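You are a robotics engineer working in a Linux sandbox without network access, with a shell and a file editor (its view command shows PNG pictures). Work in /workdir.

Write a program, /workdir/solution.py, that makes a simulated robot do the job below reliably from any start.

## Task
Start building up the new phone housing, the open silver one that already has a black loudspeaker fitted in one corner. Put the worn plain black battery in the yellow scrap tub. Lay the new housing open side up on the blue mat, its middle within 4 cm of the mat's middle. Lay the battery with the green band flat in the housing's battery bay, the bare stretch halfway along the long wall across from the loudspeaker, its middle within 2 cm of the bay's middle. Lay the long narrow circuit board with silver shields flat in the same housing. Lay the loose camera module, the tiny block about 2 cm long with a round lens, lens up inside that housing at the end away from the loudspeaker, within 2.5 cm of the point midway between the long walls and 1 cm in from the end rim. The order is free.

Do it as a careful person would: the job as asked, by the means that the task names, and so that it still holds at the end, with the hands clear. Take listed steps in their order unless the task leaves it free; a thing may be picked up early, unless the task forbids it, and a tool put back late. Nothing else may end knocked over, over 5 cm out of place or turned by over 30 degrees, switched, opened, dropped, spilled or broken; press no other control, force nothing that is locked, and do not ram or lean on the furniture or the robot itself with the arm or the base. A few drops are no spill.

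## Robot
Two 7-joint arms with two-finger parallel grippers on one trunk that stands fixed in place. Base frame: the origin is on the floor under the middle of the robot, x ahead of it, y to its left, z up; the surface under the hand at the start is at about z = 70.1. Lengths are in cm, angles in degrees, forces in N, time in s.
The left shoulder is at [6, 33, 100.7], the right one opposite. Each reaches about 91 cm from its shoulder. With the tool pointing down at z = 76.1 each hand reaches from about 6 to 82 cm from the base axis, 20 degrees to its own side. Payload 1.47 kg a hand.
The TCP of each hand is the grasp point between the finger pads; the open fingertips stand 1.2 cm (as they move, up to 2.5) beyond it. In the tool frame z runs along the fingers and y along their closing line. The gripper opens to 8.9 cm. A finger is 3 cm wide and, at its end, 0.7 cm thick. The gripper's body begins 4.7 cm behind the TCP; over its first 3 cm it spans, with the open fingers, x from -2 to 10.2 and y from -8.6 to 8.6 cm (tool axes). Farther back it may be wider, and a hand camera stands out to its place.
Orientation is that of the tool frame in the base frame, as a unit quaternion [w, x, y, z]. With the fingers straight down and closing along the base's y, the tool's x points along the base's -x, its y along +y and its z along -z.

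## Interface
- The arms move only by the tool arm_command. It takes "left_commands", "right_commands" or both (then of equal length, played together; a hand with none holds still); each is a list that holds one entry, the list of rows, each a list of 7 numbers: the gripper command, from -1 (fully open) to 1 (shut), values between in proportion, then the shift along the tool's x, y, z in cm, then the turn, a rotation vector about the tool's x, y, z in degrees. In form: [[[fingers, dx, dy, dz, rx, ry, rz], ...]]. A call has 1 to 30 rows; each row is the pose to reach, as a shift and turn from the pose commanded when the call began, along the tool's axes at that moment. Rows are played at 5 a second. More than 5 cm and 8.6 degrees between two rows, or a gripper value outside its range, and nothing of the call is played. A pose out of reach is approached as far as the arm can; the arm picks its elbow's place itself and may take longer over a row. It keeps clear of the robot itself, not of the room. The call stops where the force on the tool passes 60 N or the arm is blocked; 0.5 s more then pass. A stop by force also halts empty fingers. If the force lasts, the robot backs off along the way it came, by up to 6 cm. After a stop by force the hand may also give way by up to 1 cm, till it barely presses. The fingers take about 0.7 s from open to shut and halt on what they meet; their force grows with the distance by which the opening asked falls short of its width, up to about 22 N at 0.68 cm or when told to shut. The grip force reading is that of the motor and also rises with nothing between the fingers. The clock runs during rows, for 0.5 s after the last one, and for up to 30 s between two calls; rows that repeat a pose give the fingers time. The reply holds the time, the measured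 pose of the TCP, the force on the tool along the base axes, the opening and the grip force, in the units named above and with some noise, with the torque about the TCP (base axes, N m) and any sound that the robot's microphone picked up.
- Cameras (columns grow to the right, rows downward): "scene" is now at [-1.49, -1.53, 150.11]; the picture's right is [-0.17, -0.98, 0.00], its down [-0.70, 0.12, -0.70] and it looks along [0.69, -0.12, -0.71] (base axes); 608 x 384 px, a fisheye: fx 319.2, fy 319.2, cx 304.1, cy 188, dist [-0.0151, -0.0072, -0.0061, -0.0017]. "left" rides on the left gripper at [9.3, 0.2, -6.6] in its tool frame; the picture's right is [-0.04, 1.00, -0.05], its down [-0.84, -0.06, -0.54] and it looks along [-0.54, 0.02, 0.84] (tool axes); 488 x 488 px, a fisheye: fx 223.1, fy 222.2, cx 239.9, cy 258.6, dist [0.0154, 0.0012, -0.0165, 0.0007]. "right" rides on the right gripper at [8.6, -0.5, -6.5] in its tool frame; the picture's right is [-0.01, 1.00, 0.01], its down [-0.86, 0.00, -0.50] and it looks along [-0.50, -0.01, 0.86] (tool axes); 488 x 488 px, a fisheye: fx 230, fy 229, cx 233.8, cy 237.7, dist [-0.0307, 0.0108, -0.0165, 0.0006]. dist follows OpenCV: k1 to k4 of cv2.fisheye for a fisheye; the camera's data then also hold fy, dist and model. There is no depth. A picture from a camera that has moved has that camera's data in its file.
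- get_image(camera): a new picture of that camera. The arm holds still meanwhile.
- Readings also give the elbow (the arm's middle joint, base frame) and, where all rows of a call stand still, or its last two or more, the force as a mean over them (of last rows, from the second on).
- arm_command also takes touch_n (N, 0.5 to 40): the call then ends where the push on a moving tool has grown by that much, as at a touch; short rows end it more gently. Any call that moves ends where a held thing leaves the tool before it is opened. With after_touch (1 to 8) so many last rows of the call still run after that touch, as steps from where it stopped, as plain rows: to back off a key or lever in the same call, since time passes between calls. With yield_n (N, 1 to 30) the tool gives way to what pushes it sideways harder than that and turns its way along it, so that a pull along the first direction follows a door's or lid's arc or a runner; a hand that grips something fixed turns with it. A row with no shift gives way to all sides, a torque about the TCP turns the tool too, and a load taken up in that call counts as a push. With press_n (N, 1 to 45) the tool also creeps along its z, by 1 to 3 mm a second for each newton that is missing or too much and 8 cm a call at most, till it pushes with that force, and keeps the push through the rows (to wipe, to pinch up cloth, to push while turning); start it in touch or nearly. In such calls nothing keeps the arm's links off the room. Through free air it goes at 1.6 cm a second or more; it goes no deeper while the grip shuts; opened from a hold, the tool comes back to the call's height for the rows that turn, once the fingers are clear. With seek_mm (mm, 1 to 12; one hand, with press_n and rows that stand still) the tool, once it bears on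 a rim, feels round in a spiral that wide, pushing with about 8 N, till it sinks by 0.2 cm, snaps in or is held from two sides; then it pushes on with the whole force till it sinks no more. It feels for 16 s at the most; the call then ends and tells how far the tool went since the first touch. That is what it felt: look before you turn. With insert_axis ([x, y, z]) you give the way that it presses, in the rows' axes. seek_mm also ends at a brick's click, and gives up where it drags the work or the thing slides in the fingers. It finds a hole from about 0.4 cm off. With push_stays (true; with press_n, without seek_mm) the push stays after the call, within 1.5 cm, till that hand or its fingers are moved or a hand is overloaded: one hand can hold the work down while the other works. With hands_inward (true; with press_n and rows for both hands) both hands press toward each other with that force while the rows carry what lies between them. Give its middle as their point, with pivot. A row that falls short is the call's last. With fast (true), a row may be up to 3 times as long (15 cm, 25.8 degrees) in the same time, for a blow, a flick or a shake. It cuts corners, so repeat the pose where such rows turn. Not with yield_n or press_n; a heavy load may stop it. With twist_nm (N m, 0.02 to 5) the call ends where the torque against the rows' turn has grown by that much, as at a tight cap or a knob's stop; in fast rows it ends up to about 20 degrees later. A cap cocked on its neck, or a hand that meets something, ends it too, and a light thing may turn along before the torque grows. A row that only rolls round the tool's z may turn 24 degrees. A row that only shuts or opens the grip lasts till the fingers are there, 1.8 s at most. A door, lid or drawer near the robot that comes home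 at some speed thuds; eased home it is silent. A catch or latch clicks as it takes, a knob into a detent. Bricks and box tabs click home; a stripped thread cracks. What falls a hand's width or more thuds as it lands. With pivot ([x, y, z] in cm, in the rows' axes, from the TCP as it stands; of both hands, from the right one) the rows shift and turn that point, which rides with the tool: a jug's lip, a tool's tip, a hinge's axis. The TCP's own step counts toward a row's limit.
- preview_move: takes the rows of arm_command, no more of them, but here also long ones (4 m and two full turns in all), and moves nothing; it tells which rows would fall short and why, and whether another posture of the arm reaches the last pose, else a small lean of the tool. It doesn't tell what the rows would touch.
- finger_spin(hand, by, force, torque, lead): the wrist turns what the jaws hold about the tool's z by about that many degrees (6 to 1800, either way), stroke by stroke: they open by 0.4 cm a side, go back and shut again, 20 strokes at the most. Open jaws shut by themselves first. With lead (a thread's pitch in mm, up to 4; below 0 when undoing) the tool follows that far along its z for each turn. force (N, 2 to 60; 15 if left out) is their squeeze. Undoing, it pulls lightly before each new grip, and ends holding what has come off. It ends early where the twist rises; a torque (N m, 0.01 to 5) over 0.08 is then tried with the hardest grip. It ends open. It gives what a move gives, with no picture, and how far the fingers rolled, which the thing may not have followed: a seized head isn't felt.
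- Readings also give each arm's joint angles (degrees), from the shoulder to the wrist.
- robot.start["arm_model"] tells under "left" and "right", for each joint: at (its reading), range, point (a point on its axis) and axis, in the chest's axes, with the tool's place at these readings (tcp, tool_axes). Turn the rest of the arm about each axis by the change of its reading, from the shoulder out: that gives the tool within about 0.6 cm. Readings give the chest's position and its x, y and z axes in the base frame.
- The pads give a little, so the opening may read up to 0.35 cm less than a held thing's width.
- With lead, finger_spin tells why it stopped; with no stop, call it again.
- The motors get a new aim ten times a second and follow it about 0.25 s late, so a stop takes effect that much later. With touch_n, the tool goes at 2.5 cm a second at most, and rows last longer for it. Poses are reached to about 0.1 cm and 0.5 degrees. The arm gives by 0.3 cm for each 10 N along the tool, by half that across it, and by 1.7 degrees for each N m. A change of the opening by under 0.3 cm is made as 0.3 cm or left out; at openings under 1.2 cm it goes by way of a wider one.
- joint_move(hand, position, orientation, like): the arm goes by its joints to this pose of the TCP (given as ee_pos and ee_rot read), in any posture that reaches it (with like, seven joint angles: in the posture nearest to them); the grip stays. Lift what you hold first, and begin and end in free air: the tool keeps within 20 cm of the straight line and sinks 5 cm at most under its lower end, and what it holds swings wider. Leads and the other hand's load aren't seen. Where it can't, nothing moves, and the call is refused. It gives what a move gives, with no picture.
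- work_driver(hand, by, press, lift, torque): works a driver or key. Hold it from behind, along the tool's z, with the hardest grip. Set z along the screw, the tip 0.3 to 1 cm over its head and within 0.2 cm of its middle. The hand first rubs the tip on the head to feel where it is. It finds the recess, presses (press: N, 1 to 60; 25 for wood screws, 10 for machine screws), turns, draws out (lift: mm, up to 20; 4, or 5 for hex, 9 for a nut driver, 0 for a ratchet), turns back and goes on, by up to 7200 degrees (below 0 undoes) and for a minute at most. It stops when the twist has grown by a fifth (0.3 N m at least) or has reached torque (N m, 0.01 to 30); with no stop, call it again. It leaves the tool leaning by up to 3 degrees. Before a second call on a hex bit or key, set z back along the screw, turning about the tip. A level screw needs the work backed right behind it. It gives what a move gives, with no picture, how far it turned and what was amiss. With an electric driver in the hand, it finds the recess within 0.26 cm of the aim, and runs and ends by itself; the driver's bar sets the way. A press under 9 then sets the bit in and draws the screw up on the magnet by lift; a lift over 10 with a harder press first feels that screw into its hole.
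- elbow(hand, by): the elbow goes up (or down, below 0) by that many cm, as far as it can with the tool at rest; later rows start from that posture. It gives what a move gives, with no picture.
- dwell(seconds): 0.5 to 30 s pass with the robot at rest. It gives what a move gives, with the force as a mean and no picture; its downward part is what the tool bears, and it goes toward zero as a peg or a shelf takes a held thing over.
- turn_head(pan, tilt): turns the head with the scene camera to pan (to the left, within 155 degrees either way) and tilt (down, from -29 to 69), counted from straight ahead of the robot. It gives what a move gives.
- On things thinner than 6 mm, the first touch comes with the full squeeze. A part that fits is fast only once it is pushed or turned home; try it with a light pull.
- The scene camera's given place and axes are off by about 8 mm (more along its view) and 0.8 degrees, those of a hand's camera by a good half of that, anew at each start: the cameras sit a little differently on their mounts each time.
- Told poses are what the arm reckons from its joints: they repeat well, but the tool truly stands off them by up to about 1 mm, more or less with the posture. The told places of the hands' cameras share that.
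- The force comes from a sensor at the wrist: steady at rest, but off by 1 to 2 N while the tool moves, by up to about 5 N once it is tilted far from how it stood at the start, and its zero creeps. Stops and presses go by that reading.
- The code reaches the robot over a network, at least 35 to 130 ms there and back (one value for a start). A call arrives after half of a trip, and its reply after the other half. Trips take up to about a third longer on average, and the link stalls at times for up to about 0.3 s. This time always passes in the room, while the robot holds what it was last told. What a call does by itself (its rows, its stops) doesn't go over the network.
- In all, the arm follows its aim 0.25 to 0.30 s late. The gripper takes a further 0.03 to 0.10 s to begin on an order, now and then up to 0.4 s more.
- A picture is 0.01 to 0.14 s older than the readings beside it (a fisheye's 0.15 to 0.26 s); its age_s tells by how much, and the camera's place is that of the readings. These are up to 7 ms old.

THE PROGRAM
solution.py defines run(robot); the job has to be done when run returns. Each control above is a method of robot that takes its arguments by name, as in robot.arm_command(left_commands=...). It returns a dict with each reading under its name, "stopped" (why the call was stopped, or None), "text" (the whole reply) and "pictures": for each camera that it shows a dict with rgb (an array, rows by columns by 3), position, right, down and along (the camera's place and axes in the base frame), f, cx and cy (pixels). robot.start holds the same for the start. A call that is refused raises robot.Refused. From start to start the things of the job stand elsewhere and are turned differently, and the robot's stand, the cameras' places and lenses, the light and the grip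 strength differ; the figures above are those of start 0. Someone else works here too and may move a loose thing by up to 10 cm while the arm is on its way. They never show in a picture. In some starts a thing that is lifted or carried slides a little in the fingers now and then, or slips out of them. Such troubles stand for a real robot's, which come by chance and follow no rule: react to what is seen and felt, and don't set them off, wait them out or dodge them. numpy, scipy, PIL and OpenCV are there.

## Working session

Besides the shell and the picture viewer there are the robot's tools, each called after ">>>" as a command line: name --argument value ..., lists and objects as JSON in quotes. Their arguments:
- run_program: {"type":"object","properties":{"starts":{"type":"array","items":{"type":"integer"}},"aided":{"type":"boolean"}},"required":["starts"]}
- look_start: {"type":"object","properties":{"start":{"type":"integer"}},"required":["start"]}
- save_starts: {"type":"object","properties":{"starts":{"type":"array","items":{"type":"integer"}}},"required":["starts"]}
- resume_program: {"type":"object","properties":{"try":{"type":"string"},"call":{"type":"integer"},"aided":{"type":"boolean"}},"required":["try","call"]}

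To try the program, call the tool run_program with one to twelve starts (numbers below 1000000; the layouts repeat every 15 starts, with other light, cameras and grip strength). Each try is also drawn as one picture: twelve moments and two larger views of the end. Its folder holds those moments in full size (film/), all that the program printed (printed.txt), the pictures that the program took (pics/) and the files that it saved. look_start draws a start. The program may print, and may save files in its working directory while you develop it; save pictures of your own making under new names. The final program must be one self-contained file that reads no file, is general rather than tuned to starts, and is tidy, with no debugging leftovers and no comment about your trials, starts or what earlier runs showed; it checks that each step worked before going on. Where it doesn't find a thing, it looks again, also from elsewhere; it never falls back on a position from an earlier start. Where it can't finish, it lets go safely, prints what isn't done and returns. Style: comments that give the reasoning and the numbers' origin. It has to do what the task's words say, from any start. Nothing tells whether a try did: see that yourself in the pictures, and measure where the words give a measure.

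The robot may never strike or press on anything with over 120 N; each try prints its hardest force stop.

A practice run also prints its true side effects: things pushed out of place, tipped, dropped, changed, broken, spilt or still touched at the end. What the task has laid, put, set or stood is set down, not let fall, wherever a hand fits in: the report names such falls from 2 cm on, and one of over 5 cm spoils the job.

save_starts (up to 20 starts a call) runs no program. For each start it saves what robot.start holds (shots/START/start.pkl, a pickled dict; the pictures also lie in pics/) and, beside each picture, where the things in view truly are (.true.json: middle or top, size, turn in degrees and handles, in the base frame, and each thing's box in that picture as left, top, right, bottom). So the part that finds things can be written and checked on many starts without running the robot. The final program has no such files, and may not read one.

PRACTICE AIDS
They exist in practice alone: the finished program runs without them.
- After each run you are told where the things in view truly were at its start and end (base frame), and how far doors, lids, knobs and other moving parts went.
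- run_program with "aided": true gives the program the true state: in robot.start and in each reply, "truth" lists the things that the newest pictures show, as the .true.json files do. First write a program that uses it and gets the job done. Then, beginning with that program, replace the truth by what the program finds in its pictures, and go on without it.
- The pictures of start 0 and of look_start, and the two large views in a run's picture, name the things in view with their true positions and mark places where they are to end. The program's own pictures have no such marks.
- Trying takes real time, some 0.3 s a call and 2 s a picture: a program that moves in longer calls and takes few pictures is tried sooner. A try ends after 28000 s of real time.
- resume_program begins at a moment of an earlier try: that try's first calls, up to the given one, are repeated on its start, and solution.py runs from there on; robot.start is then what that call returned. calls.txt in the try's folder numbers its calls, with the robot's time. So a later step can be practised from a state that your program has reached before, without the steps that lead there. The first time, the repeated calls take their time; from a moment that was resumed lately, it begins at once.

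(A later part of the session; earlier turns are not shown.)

>>> run_program --starts '[222,223,224,225,226,228,231,232]' --aided true

```text
start 222: the program crashed; ended at 145 s after 98 calls; force stops 0; side effects: none; picture: runs/029_start222/film.png
truly, at the start (base frame, cm): worn phone battery middle [54.1, -9.3, 71.6], turned 104.0 degrees; scrap tub top [58.8, -33.9, 71.6], turned 80.0 degrees; new phone housing middle [48.1, 19.6, 74.6], turned -88.0 degrees; blue silicone mat middle [52.3, 3.2, 71.5], turned -97.0 degrees; new phone battery middle [66.0, -26.4, 71.4], turned -94.0 degrees; new housing battery bay top [47.5, 20.9, 74.4], turned -88.0 degrees; logic board middle [82.3, 2.5, 71.3], turned 97.0 degrees; new housing bracket seat top [54.9, 20.3, 74.4], turned -88.0 degrees; brass screwdriver with a blue ring middle [48.2, -14.8, 72.2], turned -83.0 degrees; tweezer leg middle [40.1, -16.9, 72.0], turned to -0.0 degrees (shut 0.0, open 3.0); curved tweezers middle [41.0, -17.0, 71.7], turned -31.0 degrees; cracked loudspeaker middle [42.9, 17.1, 74.5], turned -88.0 degrees; new charging board middle [41.1, 20.4, 74.6], turned -88.0 degrees; tool case lid middle [49.2, 18.9, 74.1], turned to -0.0 degrees (shut 0.0, open 178.0); black ringed driver swivel cap middle [39.1, 2.5, 72.2], turned to -0.0 degrees (shut 0.0, open 360.0); faceted silver screwdriver middle [50.0, 17.7, 72.3], turned -83.0 degrees
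truly, at the end (base frame, cm): worn phone battery middle [51.6, -4.9, 71.6], turned 110.0 degrees; scrap tub top [58.8, -33.9, 71.6], turned 80.0 degrees; new phone housing middle [48.1, 19.6, 74.6], turned -88.0 degrees; blue silicone mat middle [52.3, 3.2, 71.5], turned -97.0 degrees; new phone battery middle [66.0, -26.4, 71.4], turned -94.0 degrees; new housing battery bay top [47.5, 20.9, 74.4], turned -88.0 degrees; logic board middle [82.3, 2.5, 71.3], turned 97.0 degrees; camera module middle [65.6, 9.4, 71.8], turned 88.0 degrees; new housing bracket seat top [54.9, 20.3, 74.4], turned -88.0 degrees; new charging board middle [41.1, 20.4, 74.6], turned -88.0 degrees; cracked loudspeaker middle [42.9, 17.1, 74.5], turned -88.0 degrees; tweezer leg middle [40.1, -16.9, 72.0], turned to -0.0 degrees (shut 0.0, open 3.0); tool case lid middle [49.2, 18.9, 74.1], turned to -0.0 degrees (shut 0.0, open 178.0); curved tweezers middle [41.0, -17.0, 71.7], turned -31.0 degrees; teal driver swivel cap middle [45.1, 18.4, 72.3], turned to -0.0 degrees (shut 0.0, open 360.0); faceted driver swivel cap middle [43.8, 17.0, 72.2], turned to 0.0 degrees (shut 0.0, open 360.0)
truly, parts that move: tweezer leg turns from 0 (shut) to 3 (open) degrees: -0 at the start, -0 to -0 on the way, -0 at the end; tool case lid turns from 0 (shut) to 178 (open) degrees: -0 at the start, -0 to -0 on the way, -0 at the end; black ringed driver swivel cap turns from 0 (shut) to 360 (open) degrees: -0 at the start, -0 to -0 on the way, -0 at the end; blue ringed driver swivel cap turns from 0 (shut) to 360 (open) degrees: 0 at the start, 0 to 0 on the way, 0 at the end; teal driver swivel cap turns from 0 (shut) to 360 (open) degrees: -0 at the start, -0 to -0 on the way, -0 at the end;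 faceted driver swivel cap turns from 0 (shut) to 360 (open) degrees: 0 at the start, 0 to 0 on the way, 0 at the end
Traceback (most recent call last):
  File "solution.py", line 1728, in run
    try: globals().get('_test',_run)(_Proxy(robot))
         ~~~~~~~~~~~~~~~~~~~~~~~~~~~^^^^^^^^^^^^^^^
  File "solution.py", line 1624, in run
    job.settle(part)
    ~~~~~~~~~~^^^^^^
  File "solution.py", line 1572, in settle
    self.locate_tub()
    ~~~~~~~~~~~~~~~^^
  File "solution.py", line 1182, in locate_tub
    pose = follow_tub(self.look_closely(self.tub, 1.5), self.tub, *self.tub_size)
  File "solution.py", line 1696, in w
    t=_tm.process_time(); r=fn(*a,**k)
                            ~~^^^^^^^^
  File "solution.py", line 534, in follow_tub
    score, pose = fit(tub.outline, views, pose, LYING)
                  ~~~^^^^^^^^^^^^^^^^^^^^^^^^^^^^^^^^^
  File "solution.py", line 1701, in w
    if r[0]>0.45 or len(a[3])==3: _log('   fit',a[0],a[1],len(a[3]),'->',r,'moved %.2f'%apart(a[2],r[1]),_err(a[0],r[1]))
                                                                                                         ~~~~^^^^^^^^^^^
  File "solution.py", line 1665, in _err
    part=[p for p in _NM if p.name==part.name][0]; T=_tp(_NM.get(part))
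         ~~~~~~~~~~~~~~~~~~~~~~~~~~~~~~~~~~~~~^^^
IndexError: list index out of range

start 223: the program crashed; ended at 170 s after 113 calls; force stops 0; side effects: none; picture: runs/029_start223/film.png
truly, at the start (base frame, cm): worn phone battery middle [50.8, -4.7, 70.4], turned -108.0 degrees; scrap tub top [59.9, -41.2, 70.3], turned 81.0 degrees; new phone housing middle [45.1, 23.6, 73.4], turned -88.0 degrees; blue silicone mat middle [49.4, 7.2, 70.2], turned -97.0 degrees; new phone battery middle [61.5, -24.0, 70.1], turned -84.0 degrees; new housing battery bay top [44.5, 24.9, 73.2], turned -88.0 degrees; logic board middle [74.3, 6.9, 70.1], turned 109.0 degrees; camera module middle [62.3, 14.3, 70.5], turned 98.0 degrees; new housing bracket seat top [51.9, 24.2, 73.2], turned -88.0 degrees; tool case lid middle [46.3, 22.9, 72.9], turned to -0.0 degrees (shut 0.0, open 178.0); cracked loudspeaker middle [39.9, 21.1, 73.3], turned -88.0 degrees; new charging board middle [38.1, 24.4, 73.3], turned -88.0 degrees; faceted silver screwdriver middle [47.1, 21.7, 71.0], turned -83.0 degrees; teal screwdriver middle [48.3, 23.6, 71.1], turned -79.0 degrees; small red and white brush middle [49.8, 19.1, 70.8], turned 91.0 degrees; clear tool case middle [46.3, 23.0, 71.3], turned -89.0 degrees
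truly, at the end (base frame, cm): worn phone battery middle [58.2, -41.5, 70.5], turned 87.0 degrees; scrap tub top [60.0, -40.9, 70.3], turned 81.0 degrees; new phone housing middle [45.1, 23.6, 73.4], turned -88.0 degrees; blue silicone mat middle [49.4, 7.2, 70.2], turned -97.0 degrees; new phone battery middle [61.5, -24.0, 70.1], turned -84.0 degrees; new housing battery bay top [44.5, 24.9, 73.2], turned -88.0 degrees; logic board middle [74.3, 6.9, 70.1], turned 109.0 degrees; camera module middle [62.3, 14.3, 70.5], turned 98.0 degrees; new housing bracket seat top [51.9, 24.2, 73.2], turned -88.0 degrees; new charging board middle [38.1, 24.4, 73.3], turned -88.0 degrees; cracked loudspeaker middle [39.9, 21.1, 73.3], turned -88.0 degrees; tool case lid middle [46.3, 22.9, 72.9], turned to -0.0 degrees (shut 0.0, open 178.0); faceted driver swivel cap middle [40.8, 21.0, 71.0], turned to 0.0 degrees (shut 0.0, open 360.0); clear tool case middle [46.3, 23.0, 71.3], turned -89.0 degrees; teal screwdriver middle [48.3, 23.6, 71.1], turned -79.0 degrees; faceted silver screwdriver middle [47.1, 21.7, 71.0], turned -83.0 degrees
truly, parts that move: tool case lid turns from 0 (shut) to 178 (open) degrees: -0 at the start, -0 to -0 on the way, -0 at the end; teal driver swivel cap turns from 0 (shut) to 360 (open) degrees: -0 at the start, -0 to -0 on the way, -0 at the end; faceted driver swivel cap turns from 0 (shut) to 360 (open) degrees: 0 at the start, 0 to 0 on the way, 0 at the end; tweezer leg turns from 0 (shut) to 3 (open) degrees: -0 at the start, -0 to -0 on the way, -0 at the end; blue ringed driver swivel cap turns from 0 (shut) to 360 (open) degrees: 0 at the start, 0 to 0 on the way, 0 at the end; black ringed driver swivel cap turns from 0 (shut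) to 360 (open) degrees: -0 at the start, -0 to -0 on the way, -0 at the end; clear drawer slides from -42 (shut) to 130 (open) mm: 0 at the start, 0 to 0 on the way, 0 at the end; extractor rotor turns from 0 (shut) to 360 (open) degrees: -0 at the start, -0 to -0 on the way, -0 at the end
Traceback (most recent call last):
  File "solution.py", line 1728, in run
    try: globals().get('_test',_run)(_Proxy(robot))
         ~~~~~~~~~~~~~~~~~~~~~~~~~~~^^^^^^^^^^^^^^^
  File "solution.py", line 1624, in run
    job.settle(part)
    ~~~~~~~~~~^^^^^^
  File "solution.py", line 1572, in settle
    self.locate_tub()
    ~~~~~~~~~~~~~~~^^
  File "solution.py", line 1182, in locate_tub
    pose = follow_tub(self.look_closely(self.tub, 1.5), self.tub, *self.tub_size)
  File "solution.py", line 1696, in w
    t=_tm.process_time(); r=fn(*a,**k)
                            ~~^^^^^^^^
  File "solution.py", line 534, in follow_tub
    score, pose = fit(tub.outline, views, pose, LYING)
                  ~~~^^^^^^^^^^^^^^^^^^^^^^^^^^^^^^^^^
  File "solution.py", line 1701, in w
    if r[0]>0.45 or len(a[3])==3: _log('   fit',a[0],a[1],len(a[3]),'->',r,'moved %.2f'%apart(a[2],r[1]),_err(a[0],r[1]))
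                                                                                                         ~~~~^^^^^^^^^^^
  File "solution.py", line 1665, in _err
    part=[p for p in _NM if p.name==part.name][0]; T=_tp(_NM.get(part))
         ~~~~~~~~~~~~~~~~~~~~~~~~~~~~~~~~~~~~~^^^
IndexError: list index out of range

start 224: the program crashed; ended at 164 s after 106 calls; force stops 0; side effects: none; picture: runs/029_start224/film.png
truly, at the start (base frame, cm): worn phone battery middle [50.7, -5.8, 70.7], turned 96.0 degrees; scrap tub top [63.4, -30.4, 70.7], turned -179.0 degrees; new phone housing middle [42.3, 22.6, 73.7], turned -84.0 degrees; blue silicone mat middle [47.8, 6.5, 70.5], turned -93.0 degrees; new phone battery middle [70.9, -12.8, 70.4], turned -78.0 degrees; new housing battery bay top [41.6, 23.8, 73.5], turned -84.0 degrees; logic board middle [67.4, -2.4, 70.4], turned -176.0 degrees; camera module middle [60.6, 14.2, 70.8], turned -41.0 degrees; new housing bracket seat top [49.1, 23.7, 73.5], turned -84.0 degrees; yellow scrap tub middle [63.4, -30.4, 72.6], turned -179.0 degrees; cracked loudspeaker middle [37.3, 19.7, 73.6], turned -84.0 degrees; tool case lid middle [43.5, 22.0, 73.2], turned to -0.0 degrees (shut 0.0, open 178.0); cable bracket middle [58.8, -7.0, 70.6], turned -80.0 degrees; new charging board middle [35.3, 22.8, 73.6], turned -84.0 degrees; brass screwdriver with a blue ring middle [44.9, -11.8, 71.2], turned -79.0 degrees; faceted silver screwdriver middle [44.4, 20.8, 71.3], turned -79.0 degrees
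truly, at the end (base frame, cm): worn phone battery middle [61.1, -26.0, 75.0], turned 166.0 degrees; scrap tub top [63.4, -30.4, 70.7], turned -179.0 degrees; new phone housing middle [42.3, 22.6, 73.7], turned -84.0 degrees; blue silicone mat middle [47.8, 6.5, 70.5], turned -93.0 degrees; new phone battery middle [70.9, -12.8, 70.4], turned -78.0 degrees; new housing battery bay top [41.6, 23.8, 73.5], turned -84.0 degrees; logic board middle [67.4, -2.4, 70.4], turned -176.0 degrees; camera module middle [60.6, 14.2, 70.8], turned -41.0 degrees; new housing bracket seat top [49.1, 23.7, 73.5], turned -84.0 degrees; new charging board middle [35.3, 22.8, 73.6], turned -84.0 degrees; cracked loudspeaker middle [37.3, 19.7, 73.6], turned -84.0 degrees; tool case lid middle [43.5, 22.0, 73.2], turned to -0.0 degrees (shut 0.0, open 178.0); teal screwdriver middle [45.5, 22.8, 71.4], turned -75.0 degrees; clear tool case middle [43.5, 22.0, 71.6], turned -85.0 degrees; faceted silver screwdriver middle [44.4, 20.8, 71.3], turned -79.0 degrees; clear drawer middle [41.5, 27.9, 66.4], slid to 0.0 (shut -4.2, open 13.0)
truly, parts that move: tool case lid turns from 0 (shut) to 178 (open) degrees: -0 at the start, -0 to -0 on the way, -0 at the end; tweezer leg turns from 0 (shut) to 3 (open) degrees: -0 at the start, -0 to -0 on the way, -0 at the end; blue ringed driver swivel cap turns from 0 (shut) to 360 (open) degrees: 0 at the start, 0 to 0 on the way, 0 at the end; clear drawer slides from -42 (shut) to 130 (open) mm: 0 at the start, 0 to 0 on the way, 0 at the end; black ringed driver swivel cap turns from 0 (shut) to 360 (open) degrees: -0 at the start, -0 to -0 on the way, -0 at the end; teal driver swivel cap turns from 0 (shut) to 360 (open) degrees: -0 at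 the start, -0 to -0 on the way, -0 at the end; faceted driver swivel cap turns from 0 (shut) to 360 (open) degrees: 0 at the start, 0 to 0 on the way, 0 at the end
Traceback (most recent call last):
  File "solution.py", line 1728, in run
    try: globals().get('_test',_run)(_Proxy(robot))
         ~~~~~~~~~~~~~~~~~~~~~~~~~~~^^^^^^^^^^^^^^^
  File "solution.py", line 1624, in run
    job.settle(part)
    ~~~~~~~~~~^^^^^^
  File "solution.py", line 1572, in settle
    self.locate_tub()
    ~~~~~~~~~~~~~~~^^
  File "solution.py", line 1182, in locate_tub
    pose = follow_tub(self.look_closely(self.tub, 1.5), self.tub, *self.tub_size)
  File "solution.py", line 1696, in w
    t=_tm.process_time(); r=fn(*a,**k)
                            ~~^^^^^^^^
  File "solution.py", line 534, in follow_tub
    score, pose = fit(tub.outline, views, pose, LYING)
                  ~~~^^^^^^^^^^^^^^^^^^^^^^^^^^^^^^^^^
  File "solution.py", line 1701, in w
    if r[0]>0.45 or len(a[3])==3: _log('   fit',a[0],a[1],len(a[3]),'->',r,'moved %.2f'%apart(a[2],r[1]),_err(a[0],r[1]))
                                                                                                         ~~~~^^^^^^^^^^^
  File "solution.py", line 1665, in _err
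    part=[p for p in _NM if p.name==part.name][0]; T=_tp(_NM.get(part))
         ~~~~~~~~~~~~~~~~~~~~~~~~~~~~~~~~~~~~~^^^
IndexError: list index out of range

start 225: the program crashed; ended at 184 s after 119 calls; force stops 0; side effects: none; picture: runs/029_start225/film.png
truly, at the start (base frame, cm): worn phone battery middle [57.0, 2.6, 70.5], turned 107.0 degrees; scrap tub top [87.9, -29.3, 70.5], turned -76.0 degrees; new phone housing middle [46.5, 32.6, 73.5], turned -80.0 degrees; blue silicone mat middle [53.7, 14.6, 70.3], turned -87.0 degrees; new phone battery middle [83.0, -17.5, 70.2], turned -79.0 degrees; new housing battery bay top [45.6, 33.7, 73.3], turned -80.0 degrees; logic board middle [79.4, 20.0, 70.2], turned 125.0 degrees; new housing bracket seat top [53.1, 34.2, 73.3], turned -80.0 degrees; tool case lid middle [47.7, 32.0, 73.0], turned to -0.0 degrees (shut 0.0, open 178.0); new charging board middle [39.4, 32.3, 73.5], turned -80.0 degrees; cracked loudspeaker middle [41.7, 29.3, 73.4], turned -80.0 degrees; clear tool case middle [47.7, 32.1, 71.4], turned -81.0 degrees; faceted silver screwdriver middle [48.7, 31.0, 71.1], turned -75.0 degrees; tweezer leg middle [45.1, -7.3, 70.9], turned to -0.0 degrees (shut 0.0, open 3.0); small red and white brush middle [51.7, 28.8, 70.9], turned 99.0 degrees; curved tweezers middle [46.0, -7.3, 70.6], turned -20.0 degrees
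truly, at the end (base frame, cm): worn phone battery middle [82.3, -23.1, 70.2], turned -79.0 degrees; scrap tub top [87.9, -29.3, 70.5], turned -76.0 degrees; new phone housing middle [46.5, 32.6, 73.5], turned -80.0 degrees; blue silicone mat middle [53.7, 14.6, 70.3], turned -87.0 degrees; new phone battery middle [83.0, -17.5, 70.2], turned -79.0 degrees; new housing battery bay top [45.6, 33.7, 73.3], turned -80.0 degrees; logic board middle [79.4, 20.0, 70.2], turned 125.0 degrees; camera module middle [65.5, 23.1, 70.6], turned 130.0 degrees; new housing bracket seat top [53.1, 34.2, 73.3], turned -80.0 degrees; cracked loudspeaker middle [41.7, 29.3, 73.4], turned -80.0 degrees; tool case lid middle [47.7, 32.0, 73.0], turned to -0.0 degrees (shut 0.0, open 178.0); clear tool case middle [47.7, 32.1, 71.4], turned -81.0 degrees; faceted silver screwdriver middle [48.7, 31.0, 71.1], turned -75.0 degrees; teal screwdriver middle [49.6, 33.0, 71.2], turned -71.0 degrees; small red and white brush middle [51.8, 28.5, 70.9], turned 99.0 degrees; clear drawer middle [45.2, 35.2, 66.2], slid to 0.0 (shut -4.2, open 13.0)
truly, parts that move: tool case lid turns from 0 (shut) to 178 (open) degrees: -0 at the start, -0 to -0 on the way, -0 at the end; tweezer leg turns from 0 (shut) to 3 (open) degrees: -0 at the start, -0 to -0 on the way, -0 at the end; black ringed driver swivel cap turns from 0 (shut) to 360 (open) degrees: -0 at the start, -0 to -0 on the way, 0 at the end; clear drawer slides from -42 (shut) to 130 (open) mm: 0 at the start, 0 to 0 on the way, 0 at the end; blue ringed driver swivel cap turns from 0 (shut) to 360 (open) degrees: 0 at the start, 0 to 0 on the way, -0 at the end; extractor rotor turns from 0 (shut) to 360 (open) degrees: -0 at the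 start, -0 to -0 on the way, -0 at the end
Traceback (most recent call last):
  File "solution.py", line 1728, in run
    try: globals().get('_test',_run)(_Proxy(robot))
         ~~~~~~~~~~~~~~~~~~~~~~~~~~~^^^^^^^^^^^^^^^
  File "solution.py", line 1624, in run
    job.settle(part)
    ~~~~~~~~~~^^^^^^
  File "solution.py", line 1572, in settle
    self.locate_tub()
    ~~~~~~~~~~~~~~~^^
  File "solution.py", line 1182, in locate_tub
    pose = follow_tub(self.look_closely(self.tub, 1.5), self.tub, *self.tub_size)
  File "solution.py", line 1696, in w
    t=_tm.process_time(); r=fn(*a,**k)
                            ~~^^^^^^^^
  File "solution.py", line 534, in follow_tub
    score, pose = fit(tub.outline, views, pose, LYING)
                  ~~~^^^^^^^^^^^^^^^^^^^^^^^^^^^^^^^^^
  File "solution.py", line 1701, in w
    if r[0]>0.45 or len(a[3])==3: _log('   fit',a[0],a[1],len(a[3]),'->',r,'moved %.2f'%apart(a[2],r[1]),_err(a[0],r[1]))
                                                                                                         ~~~~^^^^^^^^^^^
  File "solution.py", line 1665, in _err
    part=[p for p in _NM if p.name==part.name][0]; T=_tp(_NM.get(part))
         ~~~~~~~~~~~~~~~~~~~~~~~~~~~~~~~~~~~~~^^^
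IndexError: list index out of range

start 226: the program crashed; ended at 173 s after 115 calls; force stops 0; side effects: none; picture: runs/029_start226/film.png
truly, at the start (base frame, cm): worn phone battery middle [49.4, 0.2, 70.3], turned 81.0 degrees; scrap tub top [68.3, -29.3, 70.2], turned -40.0 degrees; new phone housing middle [39.5, 28.5, 73.3], turned -78.0 degrees; blue silicone mat middle [46.5, 12.0, 70.1], turned -91.0 degrees; new phone battery middle [70.4, -15.8, 70.0], turned -96.0 degrees; new housing battery bay top [38.6, 29.6, 73.0], turned -78.0 degrees; logic board middle [72.3, 8.5, 70.0], turned -174.0 degrees; camera module middle [58.8, 20.1, 70.4], turned -85.0 degrees; new housing bracket seat top [46.0, 30.3, 73.1], turned -78.0 degrees; brass screwdriver with a blue ring middle [44.3, -6.4, 70.8], turned -77.0 degrees; tweezer leg middle [36.5, -9.3, 70.7], turned to -0.0 degrees (shut 0.0, open 3.0); curved tweezers middle [37.4, -9.3, 70.3], turned -24.0 degrees; tool case lid middle [40.7, 28.0, 72.8], turned to -0.0 degrees (shut 0.0, open 178.0); cracked loudspeaker middle [34.8, 25.1, 73.2], turned -78.0 degrees; new charging board middle [32.4, 28.0, 73.2], turned -78.0 degrees; faceted silver screwdriver middle [41.7, 26.9, 70.9], turned -73.0 degrees
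truly, at the end (base frame, cm): worn phone battery middle [64.0, -22.9, 70.0], turned 128.0 degrees; scrap tub top [68.3, -29.3, 70.2], turned -40.0 degrees; new phone housing middle [39.5, 28.5, 73.3], turned -78.0 degrees; blue silicone mat middle [46.5, 12.0, 70.1], turned -91.0 degrees; new phone battery middle [70.4, -15.8, 70.0], turned -96.0 degrees; new housing battery bay top [38.6, 29.6, 73.0], turned -78.0 degrees; logic board middle [72.3, 8.5, 70.0], turned -174.0 degrees; camera module middle [58.8, 20.1, 70.4], turned -85.0 degrees; new housing bracket seat top [46.0, 30.3, 73.1], turned -78.0 degrees; new charging board middle [32.4, 28.0, 73.2], turned -78.0 degrees; cracked loudspeaker middle [34.8, 25.1, 73.2], turned -78.0 degrees; tool case lid middle [40.7, 28.0, 72.8], turned to -0.0 degrees (shut 0.0, open 178.0); teal screwdriver middle [42.6, 29.0, 70.9], turned -69.0 degrees; clear tool case middle [40.7, 28.1, 71.2], turned -79.0 degrees; faceted silver screwdriver middle [41.7, 26.9, 70.9], turned -73.0 degrees; small red and white brush middle [44.9, 24.9, 70.7], turned 101.0 degrees
truly, parts that move: tweezer leg turns from 0 (shut) to 3 (open) degrees: -0 at the start, -0 to -0 on the way, -0 at the end; tool case lid turns from 0 (shut) to 178 (open) degrees: -0 at the start, -0 to -0 on the way, -0 at the end; faceted driver swivel cap turns from 0 (shut) to 360 (open) degrees: 0 at the start, 0 to 0 on the way, 0 at the end; black ringed driver swivel cap turns from 0 (shut) to 360 (open) degrees: -0 at the start, -0 to -0 on the way, -0 at the end; blue ringed driver swivel cap turns from 0 (shut) to 360 (open) degrees: 0 at the start, 0 to 0 on the way, 0 at the end; spray bottle trigger turns from 0 (shut) to 20 (open) degrees: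 -0 at the start, -0 to -0 on the way, -0 at the end; clear drawer slides from -42 (shut) to 130 (open) mm: 0 at the start, 0 to 0 on the way, 0 at the end
Traceback (most recent call last):
  File "solution.py", line 1728, in run
    try: globals().get('_test',_run)(_Proxy(robot))
         ~~~~~~~~~~~~~~~~~~~~~~~~~~~^^^^^^^^^^^^^^^
  File "solution.py", line 1624, in run
    job.settle(part)
    ~~~~~~~~~~^^^^^^
  File "solution.py", line 1572, in settle
    self.locate_tub()
    ~~~~~~~~~~~~~~~^^
  File "solution.py", line 1182, in locate_tub
    pose = follow_tub(self.look_closely(self.tub, 1.5), self.tub, *self.tub_size)
  File "solution.py", line 1696, in w
    t=_tm.process_time(); r=fn(*a,**k)
                            ~~^^^^^^^^
  File "solution.py", line 534, in follow_tub
    score, pose = fit(tub.outline, views, pose, LYING)
                  ~~~^^^^^^^^^^^^^^^^^^^^^^^^^^^^^^^^^
  File "solution.py", line 1701, in w
    if r[0]>0.45 or len(a[3])==3: _log('   fit',a[0],a[1],len(a[3]),'->',r,'moved %.2f'%apart(a[2],r[1]),_err(a[0],r[1]))
                                                                                                         ~~~~^^^^^^^^^^^
  File "solution.py", line 1665, in _err
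    part=[p for p in _NM if p.name==part.name][0]; T=_tp(_NM.get(part))
         ~~~~~~~~~~~~~~~~~~~~~~~~~~~~~~~~~~~~~^^^
IndexError: list index out of range

start 228: the program crashed; ended at 158 s after 100 calls; force stops 0; side effects: none; picture: runs/029_start228/film.png
truly, at the start (base frame, cm): worn phone battery middle [57.0, 1.7, 70.6], turned 88.0 degrees; scrap tub top [74.7, -20.2, 70.6], turned 23.0 degrees; new phone housing middle [49.2, 30.8, 73.6], turned -86.0 degrees; blue silicone mat middle [54.3, 13.9, 70.4], turned -92.0 degrees; new phone battery middle [78.1, 1.4, 70.4], turned -68.0 degrees; new housing battery bay top [48.5, 32.0, 73.4], turned -86.0 degrees; logic board middle [76.4, 8.6, 70.3], turned 122.0 degrees; new housing bracket seat top [55.9, 31.7, 73.4], turned -86.0 degrees; tool case lid middle [50.3, 30.1, 73.1], turned to -0.0 degrees (shut 0.0, open 178.0); new charging board middle [42.1, 31.3, 73.6], turned -86.0 degrees; cracked loudspeaker middle [44.0, 28.1, 73.5], turned -86.0 degrees; clear tool case middle [50.3, 30.2, 71.5], turned -87.0 degrees; faceted silver screwdriver middle [51.2, 29.0, 71.3], turned -81.0 degrees; bamboo probe stick middle [53.8, 27.2, 70.9], turned 95.0 degrees; small red and white brush middle [54.0, 26.5, 71.0], turned 93.0 degrees; faceted driver swivel cap middle [45.0, 28.0, 71.2], turned to 0.0 degrees (shut 0.0, open 360.0)
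truly, at the end (base frame, cm): worn phone battery middle [56.9, 7.6, 70.6], turned 92.0 degrees; scrap tub top [74.7, -20.2, 70.6], turned 23.0 degrees; new phone housing middle [49.2, 30.8, 73.6], turned -86.0 degrees; blue silicone mat middle [54.3, 13.9, 70.4], turned -92.0 degrees; new phone battery middle [78.1, 1.4, 70.4], turned -68.0 degrees; new housing battery bay top [48.5, 32.0, 73.4], turned -86.0 degrees; logic board middle [76.4, 8.6, 70.3], turned 122.0 degrees; camera module middle [66.6, 22.3, 70.7], turned -50.0 degrees; new housing bracket seat top [55.9, 31.7, 73.4], turned -86.0 degrees; new charging board middle [42.1, 31.3, 73.6], turned -86.0 degrees; cracked loudspeaker middle [44.0, 28.1, 73.5], turned -86.0 degrees; teal driver swivel cap middle [46.2, 29.5, 71.3], turned to -0.0 degrees (shut 0.0, open 360.0); tool case lid middle [50.3, 30.1, 73.1], turned to -0.0 degrees (shut 0.0, open 178.0); clear tool case middle [50.3, 30.2, 71.5], turned -87.0 degrees; faceted silver screwdriver middle [51.2, 29.0, 71.3], turned -81.0 degrees; teal screwdriver middle [52.3, 30.9, 71.3], turned -77.0 degrees
truly, parts that move: tool case lid turns from 0 (shut) to 178 (open) degrees: -0 at the start, -0 to -0 on the way, -0 at the end; faceted driver swivel cap turns from 0 (shut) to 360 (open) degrees: 0 at the start, 0 to 0 on the way, 0 at the end; tweezer leg turns from 0 (shut) to 3 (open) degrees: -0 at the start, -0 to -0 on the way, -0 at the end; blue ringed driver swivel cap turns from 0 (shut) to 360 (open) degrees: 0 at the start, 0 to 0 on the way, 0 at the end; black ringed driver swivel cap turns from 0 (shut) to 360 (open) degrees: -0 at the start, -0 to -0 on the way, -0 at the end; clear drawer slides from -42 (shut) to 130 (open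) mm: 0 at the start, 0 to 0 on the way, 0 at the end; teal driver swivel cap turns from 0 (shut) to 360 (open) degrees: -0 at the start, -0 to -0 on the way, -0 at the end
Traceback (most recent call last):
  File "solution.py", line 1728, in run
    try: globals().get('_test',_run)(_Proxy(robot))
         ~~~~~~~~~~~~~~~~~~~~~~~~~~~^^^^^^^^^^^^^^^
  File "solution.py", line 1624, in run
    job.settle(part)
    ~~~~~~~~~~^^^^^^
  File "solution.py", line 1572, in settle
    self.locate_tub()
    ~~~~~~~~~~~~~~~^^
  File "solution.py", line 1182, in locate_tub
    pose = follow_tub(self.look_closely(self.tub, 1.5), self.tub, *self.tub_size)
  File "solution.py", line 1696, in w
    t=_tm.process_time(); r=fn(*a,**k)
                            ~~^^^^^^^^
  File "solution.py", line 534, in follow_tub
    score, pose = fit(tub.outline, views, pose, LYING)
                  ~~~^^^^^^^^^^^^^^^^^^^^^^^^^^^^^^^^^
  File "solution.py", line 1701, in w
    if r[0]>0.45 or len(a[3])==3: _log('   fit',a[0],a[1],len(a[3]),'->',r,'moved %.2f'%apart(a[2],r[1]),_err(a[0],r[1]))
                                                                                                         ~~~~^^^^^^^^^^^
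  File "solution.py", line 1665, in _err
    part=[p for p in _NM if p.name==part.name][0]; T=_tp(_NM.get(part))
         ~~~~~~~~~~~~~~~~~~~~~~~~~~~~~~~~~~~~~^^^
IndexError: list index out of range

start 231: the program crashed; ended at 164 s after 106 calls; force stops 0; side effects: none; picture: runs/029_start231/film.png
truly, at the start (base frame, cm): worn phone battery middle [47.2, -12.7, 70.2], turned 91.0 degrees; scrap tub top [56.2, -38.3, 70.2], turned 60.0 degrees; new phone housing middle [42.2, 17.6, 73.2], turned -87.0 degrees; blue silicone mat middle [46.0, 0.0, 70.0], turned -99.0 degrees; new phone battery middle [68.3, -13.9, 69.9], turned -110.0 degrees; new housing battery bay top [41.6, 18.9, 73.0], turned -87.0 degrees; logic board middle [70.4, -3.2, 69.9], turned -119.0 degrees; camera module middle [59.4, 5.7, 70.3], turned -81.0 degrees; new housing bracket seat top [49.0, 18.4, 73.0], turned -87.0 degrees; brass screwdriver with a blue ring middle [41.2, -17.9, 70.7], turned -85.0 degrees; cable bracket middle [55.5, -14.7, 70.1], turned -87.0 degrees; blue ringed driver swivel cap middle [35.0, -18.4, 70.7], turned to 0.0 degrees (shut 0.0, open 360.0); vibration motor middle [57.5, -5.7, 70.2], turned -89.0 degrees; tweezer leg middle [33.0, -19.6, 70.6], turned to -0.0 degrees (shut 0.0, open 3.0); curved tweezers middle [33.9, -19.8, 70.3], turned -33.0 degrees; new charging board middle [35.2, 18.3, 73.1], turned -87.0 degrees
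truly, at the end (base frame, cm): worn phone battery middle [54.5, -33.2, 74.7], turned 66.0 degrees; scrap tub top [56.2, -38.3, 70.2], turned 60.0 degrees; new phone housing middle [42.2, 17.6, 73.2], turned -87.0 degrees; blue silicone mat middle [46.0, 0.0, 70.0], turned -99.0 degrees; new phone battery middle [68.3, -13.9, 69.9], turned -110.0 degrees; new housing battery bay top [41.6, 18.9, 73.0], turned -87.0 degrees; logic board middle [70.4, -3.2, 69.9], turned -119.0 degrees; camera module middle [59.4, 5.7, 70.3], turned -81.0 degrees; new housing bracket seat top [49.0, 18.4, 73.0], turned -87.0 degrees; new charging board middle [35.2, 18.3, 73.1], turned -87.0 degrees; tweezer leg middle [33.0, -19.6, 70.6], turned to -0.0 degrees (shut 0.0, open 3.0); curved tweezers middle [33.9, -19.8, 70.3], turned -33.0 degrees; cracked loudspeaker middle [37.1, 15.0, 73.1], turned -87.0 degrees; tool case lid middle [43.4, 16.9, 72.7], turned to -0.0 degrees (shut 0.0, open 178.0); brass screwdriver with a blue ring middle [41.2, -17.9, 70.7], turned -85.0 degrees; yellow scrap tub middle [56.2, -38.3, 72.2], turned 60.0 degrees
truly, parts that move: blue ringed driver swivel cap turns from 0 (shut) to 360 (open) degrees: 0 at the start, 0 to 0 on the way, 0 at the end; tweezer leg turns from 0 (shut) to 3 (open) degrees: -0 at the start, -0 to -0 on the way, -0 at the end; tool case lid turns from 0 (shut) to 178 (open) degrees: -0 at the start, -0 to -0 on the way, -0 at the end; black ringed driver swivel cap turns from 0 (shut) to 360 (open) degrees: -0 at the start, -0 to -0 on the way, -0 at the end
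Traceback (most recent call last):
  File "solution.py", line 1728, in run
    try: globals().get('_test',_run)(_Proxy(robot))
         ~~~~~~~~~~~~~~~~~~~~~~~~~~~^^^^^^^^^^^^^^^
  File "solution.py", line 1624, in run
    job.settle(part)
    ~~~~~~~~~~^^^^^^
  File "solution.py", line 1572, in settle
    self.locate_tub()
    ~~~~~~~~~~~~~~~^^
  File "solution.py", line 1182, in locate_tub
    pose = follow_tub(self.look_closely(self.tub, 1.5), self.tub, *self.tub_size)
  File "solution.py", line 1696, in w
    t=_tm.process_time(); r=fn(*a,**k)
                            ~~^^^^^^^^
  File "solution.py", line 534, in follow_tub
    score, pose = fit(tub.outline, views, pose, LYING)
                  ~~~^^^^^^^^^^^^^^^^^^^^^^^^^^^^^^^^^
  File "solution.py", line 1701, in w
    if r[0]>0.45 or len(a[3])==3: _log('   fit',a[0],a[1],len(a[3]),'->',r,'moved %.2f'%apart(a[2],r[1]),_err(a[0],r[1]))
                                                                                                         ~~~~^^^^^^^^^^^
  File "solution.py", line 1665, in _err
    part=[p for p in _NM if p.name==part.name][0]; T=_tp(_NM.get(part))
         ~~~~~~~~~~~~~~~~~~~~~~~~~~~~~~~~~~~~~^^^
IndexError: list index out of range

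start 232: the program crashed; ended at 180 s after 119 calls; force stops 0; side effects: none; picture: runs/029_start232/film.png
truly, at the start (base frame, cm): worn phone battery middle [55.0, 0.7, 70.8], turned 83.0 degrees; scrap tub top [78.2, -28.6, 70.7], turned 9.0 degrees; new phone housing middle [46.3, 28.8, 73.8], turned -77.0 degrees; blue silicone mat middle [52.2, 12.8, 70.6], turned -89.0 degrees; new phone battery middle [78.9, 4.2, 70.5], turned -93.0 degrees; new housing battery bay top [45.4, 29.9, 73.5], turned -77.0 degrees; logic board middle [77.9, 15.3, 70.5], turned 128.0 degrees; camera module middle [64.0, 21.0, 70.9], turned -56.0 degrees; new housing bracket seat top [52.8, 30.6, 73.6], turned -77.0 degrees; brass screwdriver with a blue ring middle [50.6, -5.6, 71.3], turned -75.0 degrees; tool case lid middle [47.5, 28.3, 73.2], turned to -0.0 degrees (shut 0.0, open 178.0); new charging board middle [39.2, 28.2, 73.7], turned -77.0 degrees; cracked loudspeaker middle [41.6, 25.3, 73.7], turned -77.0 degrees; blue ringed driver swivel cap middle [44.6, -7.2, 71.3], turned to 0.0 degrees (shut 0.0, open 360.0); cable bracket middle [64.1, 0.1, 70.7], turned -77.0 degrees; teal screwdriver middle [49.4, 29.3, 71.4], turned -69.0 degrees
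truly, at the end (base frame, cm): worn phone battery middle [74.8, -24.1, 74.9], turned 19.0 degrees; new phone housing middle [46.3, 28.8, 73.8], turned -77.0 degrees; blue silicone mat middle [52.2, 12.8, 70.6], turned -89.0 degrees; new phone battery middle [78.9, 4.2, 70.5], turned -93.0 degrees; new housing battery bay top [45.4, 29.9, 73.5], turned -77.0 degrees; logic board middle [77.9, 15.3, 70.5], turned 128.0 degrees; camera module middle [64.0, 21.0, 70.9], turned -56.0 degrees; new housing bracket seat top [52.8, 30.6, 73.6], turned -77.0 degrees; cracked loudspeaker middle [41.6, 25.3, 73.7], turned -77.0 degrees; tool case lid middle [47.5, 28.3, 73.2], turned to -0.0 degrees (shut 0.0, open 178.0); teal driver swivel cap middle [43.5, 27.0, 71.4], turned to -0.0 degrees (shut 0.0, open 360.0); faceted driver swivel cap middle [42.5, 25.4, 71.4], turned to 0.0 degrees (shut 0.0, open 360.0); clear tool case middle [47.5, 28.4, 71.7], turned -79.0 degrees; teal screwdriver middle [49.4, 29.3, 71.4], turned -69.0 degrees; faceted silver screwdriver middle [48.5, 27.2, 71.4], turned -73.0 degrees; clear drawer middle [44.6, 33.7, 66.5], slid to 0.0 (shut -4.2, open 13.0)
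truly, parts that move: tool case lid turns from 0 (shut) to 178 (open) degrees: -0 at the start, -0 to -0 on the way, -0 at the end; blue ringed driver swivel cap turns from 0 (shut) to 360 (open) degrees: 0 at the start, 0 to 0 on the way, 0 at the end; tweezer leg turns from 0 (shut) to 3 (open) degrees: -0 at the start, -0 to -0 on the way, -0 at the end; faceted driver swivel cap turns from 0 (shut) to 360 (open) degrees: 0 at the start, 0 to 0 on the way, 0 at the end; teal driver swivel cap turns from 0 (shut) to 360 (open) degrees: -0 at the start, -0 to -0 on the way, -0 at the end; black ringed driver swivel cap turns from 0 (shut) to 360 (open) degrees: -0 at the start, -0 to -0 on the way, -0 at the end; clear drawer slides from -42 (shut) to 130 (open) mm: 0 at the start, 0 to 0 on the way, 0 at the end; extractor rotor turns from 0 (shut) to 360 (open) degrees: -0 at the start, -0 to -0 on the way, -0 at the end
Traceback (most recent call last):
  File "solution.py", line 1728, in run
    try: globals().get('_test',_run)(_Proxy(robot))
         ~~~~~~~~~~~~~~~~~~~~~~~~~~~^^^^^^^^^^^^^^^
  File "solution.py", line 1624, in run
    job.settle(part)
    ~~~~~~~~~~^^^^^^
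  File "solution.py", line 1572, in settle
    self.locate_tub()
    ~~~~~~~~~~~~~~~^^
  File "solution.py", line 1182, in locate_tub
    pose = follow_tub(self.look_closely(self.tub, 1.5), self.tub, *self.tub_size)
  File "solution.py", line 1696, in w
    t=_tm.process_time(); r=fn(*a,**k)
                            ~~^^^^^^^^
  File "solution.py", line 534, in follow_tub
    score, pose = fit(tub.outline, views, pose, LYING)
                  ~~~^^^^^^^^^^^^^^^^^^^^^^^^^^^^^^^^^
  File "solution.py", line 1701, in w
    if r[0]>0.45 or len(a[3])==3: _log('   fit',a[0],a[1],len(a[3]),'->',r,'moved %.2f'%apart(a[2],r[1]),_err(a[0],r[1]))
                                                                                                         ~~~~^^^^^^^^^^^
  File "solution.py", line 1665, in _err
    part=[p for p in _NM if p.name==part.name][0]; T=_tp(_NM.get(part))
         ~~~~~~~~~~~~~~~~~~~~~~~~~~~~~~~~~~~~~^^^
IndexError: list index out of range
```

```bash
cd /workdir && cat src/90_dev.py && cat dev/build.sh && cat dev/x10.py && wc -l src/*.py
```

```text
# ======== dev recorder ========
import pickle as _pk, time as _tm, traceback as _tb
_LOG=open('log.txt','w'); _T={}; _S={'n':0,'calls':0,'t':0,'last':None}
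np.set_printoptions(precision=2,suppress=True,linewidth=220)
_NM={HOUSING:'new phone housing',BOARD:'logic board',MODULE:'camera module',NEW_BATTERY:'new phone battery',WORN_BATTERY:'worn phone battery'}
def _f(x):
    if isinstance(x,np.ndarray) and x.shape==(4,4): return '<%.2f %.2f %.2f y%.1f t%.1f>'%(*x[:3,3],yaw_of(x),min(tilt_of(x),180-tilt_of(x)))
    if isinstance(x,np.ndarray): return str(x) if x.size<14 else f'arr{x.shape}'
    if isinstance(x,(float,np.floating)): return '%.2f'%x
    if isinstance(x,Part): return x.name[4:]+'/o'*x.on_blue
    if isinstance(x,Grip): return f'G({x.u},{x.v},{x.yaw},{x.width})'
    if isinstance(x,Arm): return x.side
    if isinstance(x,View): return f'v{getattr(x,"n","?")}'
    if isinstance(x,Job): return ''
    if isinstance(x,dict): return '{'+' '.join(f'{_f(k)}:{_f(v)}' for k,v in x.items())+'}'
    if isinstance(x,(list,tuple)): return '['+' '.join(_f(y) for y in x[:5])+(' ..' if len(x)>5 else '')+']'
    if callable(x): return 'fn'
    return str(x)
def _log(*a): print('%3d %5.1f'%(_S['calls'],_S['t']),*map(_f,a),file=_LOG,flush=True)
def _tp(name):
    t=_T.get(name)
    if t and 'centre' in t: return level(t['centre'][0],t['centre'][1],t['centre'][2]-t['size'][2]/2,t['yaw']+90)
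def _err(part,P):
    part=[p for p in _NM if p.name==part.name][0]; T=_tp(_NM.get(part))
    if T is None or P is None: return ''
    d=within(T,P); return 'ERR %s yaw %.1f truetilt %s'%(d[:3,3],wrap(2*yaw_of(d))/2,_T[_NM[part]].get('tilt'))
class _Proxy:
    def __init__(s,r): s._r=r; s.start=r.start; s.Refused=r.Refused; _S['last']=r.start
    def __getattr__(s,k):
        fn=getattr(s._r,k)
        def call(**kw):
            try: r=fn(**kw)
            except s._r.Refused as e: _log('REFUSED',k,str(e)); raise
            _S['calls']+=1
            for t in r.get('truth') or []: _T[t['name']]=t
            if 'left_ee_pos' in r: _S['last']=r; _S['t']=r['t']
            ex=[l for l in r['text'].split('\n') if l and not l.startswith(('left_','right_','chest','head','t:','taken')) and 'allow' not in l and 'as much as was asked' not in l and 'stops so far' not in l]
            if k=='get_image':
                c=kw['camera']; p=dict(r['pictures'][c]); p['cam']=c; p['truth']=dict(_T); L=_S['last']
                if c!='scene':
                    w,x,y,z=L[c+'_ee_rot']; p['tool']=(np.array(L[c+'_ee_pos']),Rotation.from_quat([x,y,z,w]).as_matrix()); p['opening']=L[c+'_opening']
                p['rgb']=cv2.imencode('.png',np.ascontiguousarray(p['rgb']))[1]
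                _pk.dump(p,open(f'p{_S["n"]:03d}_{c}.pkl','wb')); _S['n']+=1
            elif k!='dwell':
                h=kw.get('hand') or ('left' if 'left_commands' in kw else 'right')
                _log('      .',k[:5],h[0],np.array(r[h+'_ee_pos']),'o',r[h+'_opening'],'F',np.array(r[h+'_ft_force']),'M',np.array(r[h+'_moment']),'el',np.array(r[h+'_elbow']).round(),'J',np.array(r[h+'_joint angles']).round().astype(int))
            if ex: _log('   !',' | '.join(ex)[:200])
            return r
        return call
def _wrap(owner,name,pre=False):
    fn=owner[name] if isinstance(owner,dict) else getattr(owner,name,None)
    if fn is None: return
    def w(*a,**k):
        if pre: _log('>',name,*a,*k.values())
        t=_tm.process_time(); r=fn(*a,**k)
        if name=='picture': r.n=_S['n']-1; return r
        if name=='calibrate' and r: _pk.dump(r,open('mounts.pkl','wb'))
        if name=='fit':
            if len(a[3])==2: _S.setdefault('inhand',[]).append(r); return r
            if r[0]>0.45 or len(a[3])==3: _log('   fit',a[0],a[1],len(a[3]),'->',r,'moved %.2f'%apart(a[2],r[1]),_err(a[0],r[1]))
            return r
        if name=='look_at_load':
            if _S.get('inhand'):
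                b=max(_S.pop('inhand'),key=lambda x:x[0]); _log('   inhand',a[1],b[0],'change',within(_S['exp'],b[1]),_err(_S['part'],b[1]),'| nominal',_err(_S['part'],_S['exp']))
            return r
        if name=='lies_right' and a[1] in SLOTS:
            H,P=_tp(_NM[HOUSING]),_tp(_NM[a[1]])
            _log('= lies_right',a[1],r,'local',within(a[0].seen[HOUSING],a[2]),'true',within(H,P) if H is not None and P is not None else '',_T.get(_NM[a[1]],{}).get('tilt')); return r
        if name=='plan': return r
        if not pre: _log('=',name,*a,'->',r,'(%.1fs)'%(_tm.process_time()-t),_err(a[1],r) if name=='locate' else '')
        return r
    def w2(job,*a,**k):
        _S['exp']=job.load.pose; _S['part']=job.load.part; return w(job,*a,**k)
    if isinstance(owner,dict): owner[name]=w
    else: setattr(owner,name,w2 if name=='look_at_load' else w)
for _n in ('fit','calibrate','find_mat','find_tubs','follow_tub'): _wrap(globals(),_n)
for _n in ('locate','lies_right','plan','tub_is_there','housing_shift','look_at_load','carrying_height'): _wrap(Job,_n)
for _n in ('pick','carry','lower','push','put_back','survey','shove_tub','stage'): _wrap(Job,_n,True)
for _n in ('feel','picture'): _wrap(Arm,_n)
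_run=run
def run(robot):
    import builtins
    def pr(*a,**k):
        if 'file' in k or not str(a[0]).startswith('Trying'): builtins.print(*a,**k)
        if 'file' not in k: _log('PRINT',*a)
    globals()['print']=pr
    try: globals().get('_test',_run)(_Proxy(robot))
    except Exception: _log(_tb.format_exc()); raise
    _log('END pics',_S['n'],'cpu',_tm.process_time(),{k:_T[k] for k in ('blue silicone mat','scrap tub') if k in _T})
#!/bin/bash
# build.sh [dev [extra.py]]
cd /workdir; cat src/[0-8]*.py > solution.py
if [ "$1" = dev ]; then cat src/90_dev.py $2 >> solution.py; fi
python3 -m py_compile solution.py && wc -l solution.py
# deliberate drops on the move: worn battery round the tub's rim, housing round the case's edge
_carry=Job.carry; _left={}
_DROPS={HOUSING:1,MODULE:0,BOARD:0,NEW_BATTERY:0,WORN_BATTERY:2}
def _c(self,goal,height):
    load=self.load; d=apart(load.pose,goal)
    if 'rng' not in _left: _left['rng']=np.random.default_rng(int(self.robot.start['pictures']['scene']['rgb'].sum())%100000+globals().get('_SEED',0))
    if d>5 and _DROPS[load.part]:
        U=_left['rng'].uniform
        if load.part is WORN_BATTERY:
            w=within(self.tub,load.pose)[:2,3]; w=np.abs(w)/np.linalg.norm(w); k=np.argmin(np.divide(self.tub_size,2)/np.maximum(w,1e-3))
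            r=(self.tub_size[k]/2+(U(-1.2,3.2) if k else U(-2.5,5)))/w[k]
        else: r=U(2.5,11.5) if load.part is HOUSING else U(0,d-1)
        r=min(r+0.4,d-0.5)
        try:
            load.arm.move(raised(load.arm.tool,height-load.pose[2,3]),stride=1); self.check_load()
            end=raised(goal,height-goal[2,3])@load.hold
            n=int(max(d/2,np.abs(load.arm.coordinates(end)-load.arm.coordinates(load.arm.tool))[3:].sum()/7))+1
            load.arm.follow(end,np.arange(1,n+1)/n*(1-r/d))
        finally: self.check_load()
        _DROPS[load.part]-=1; _log('PRINT test drop',load.part,r)
        load.arm.asked=min(load.grip.width+0.6,8.9); load.arm.follow(end,np.minimum(np.array([0.3,0.8])/r,1))
        load.arm.asked=load.grip.width-0.8; load.arm.follow(end,np.minimum(np.array([0.5,1])/max(r-0.8,.1),1)); load.arm.set_opening(load.grip.width-0.8); load.arm.held=load.grip.width; self.check_load()
    return _carry(self,goal,height)
Job.carry=_c
if globals().get('_SHORT',1):
    for _p in (MODULE,BOARD,NEW_BATTERY): del STEPS[_p]
    MOST_TRIES=8
    _leads=Job.leads; Job.leads=lambda s,p: islice(_leads(s,p),4)
  403 src/10_vision.py
  244 src/12_things.py
  211 src/20_arms.py
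  781 src/30_job.py
   91 src/90_dev.py
 1730 total
```

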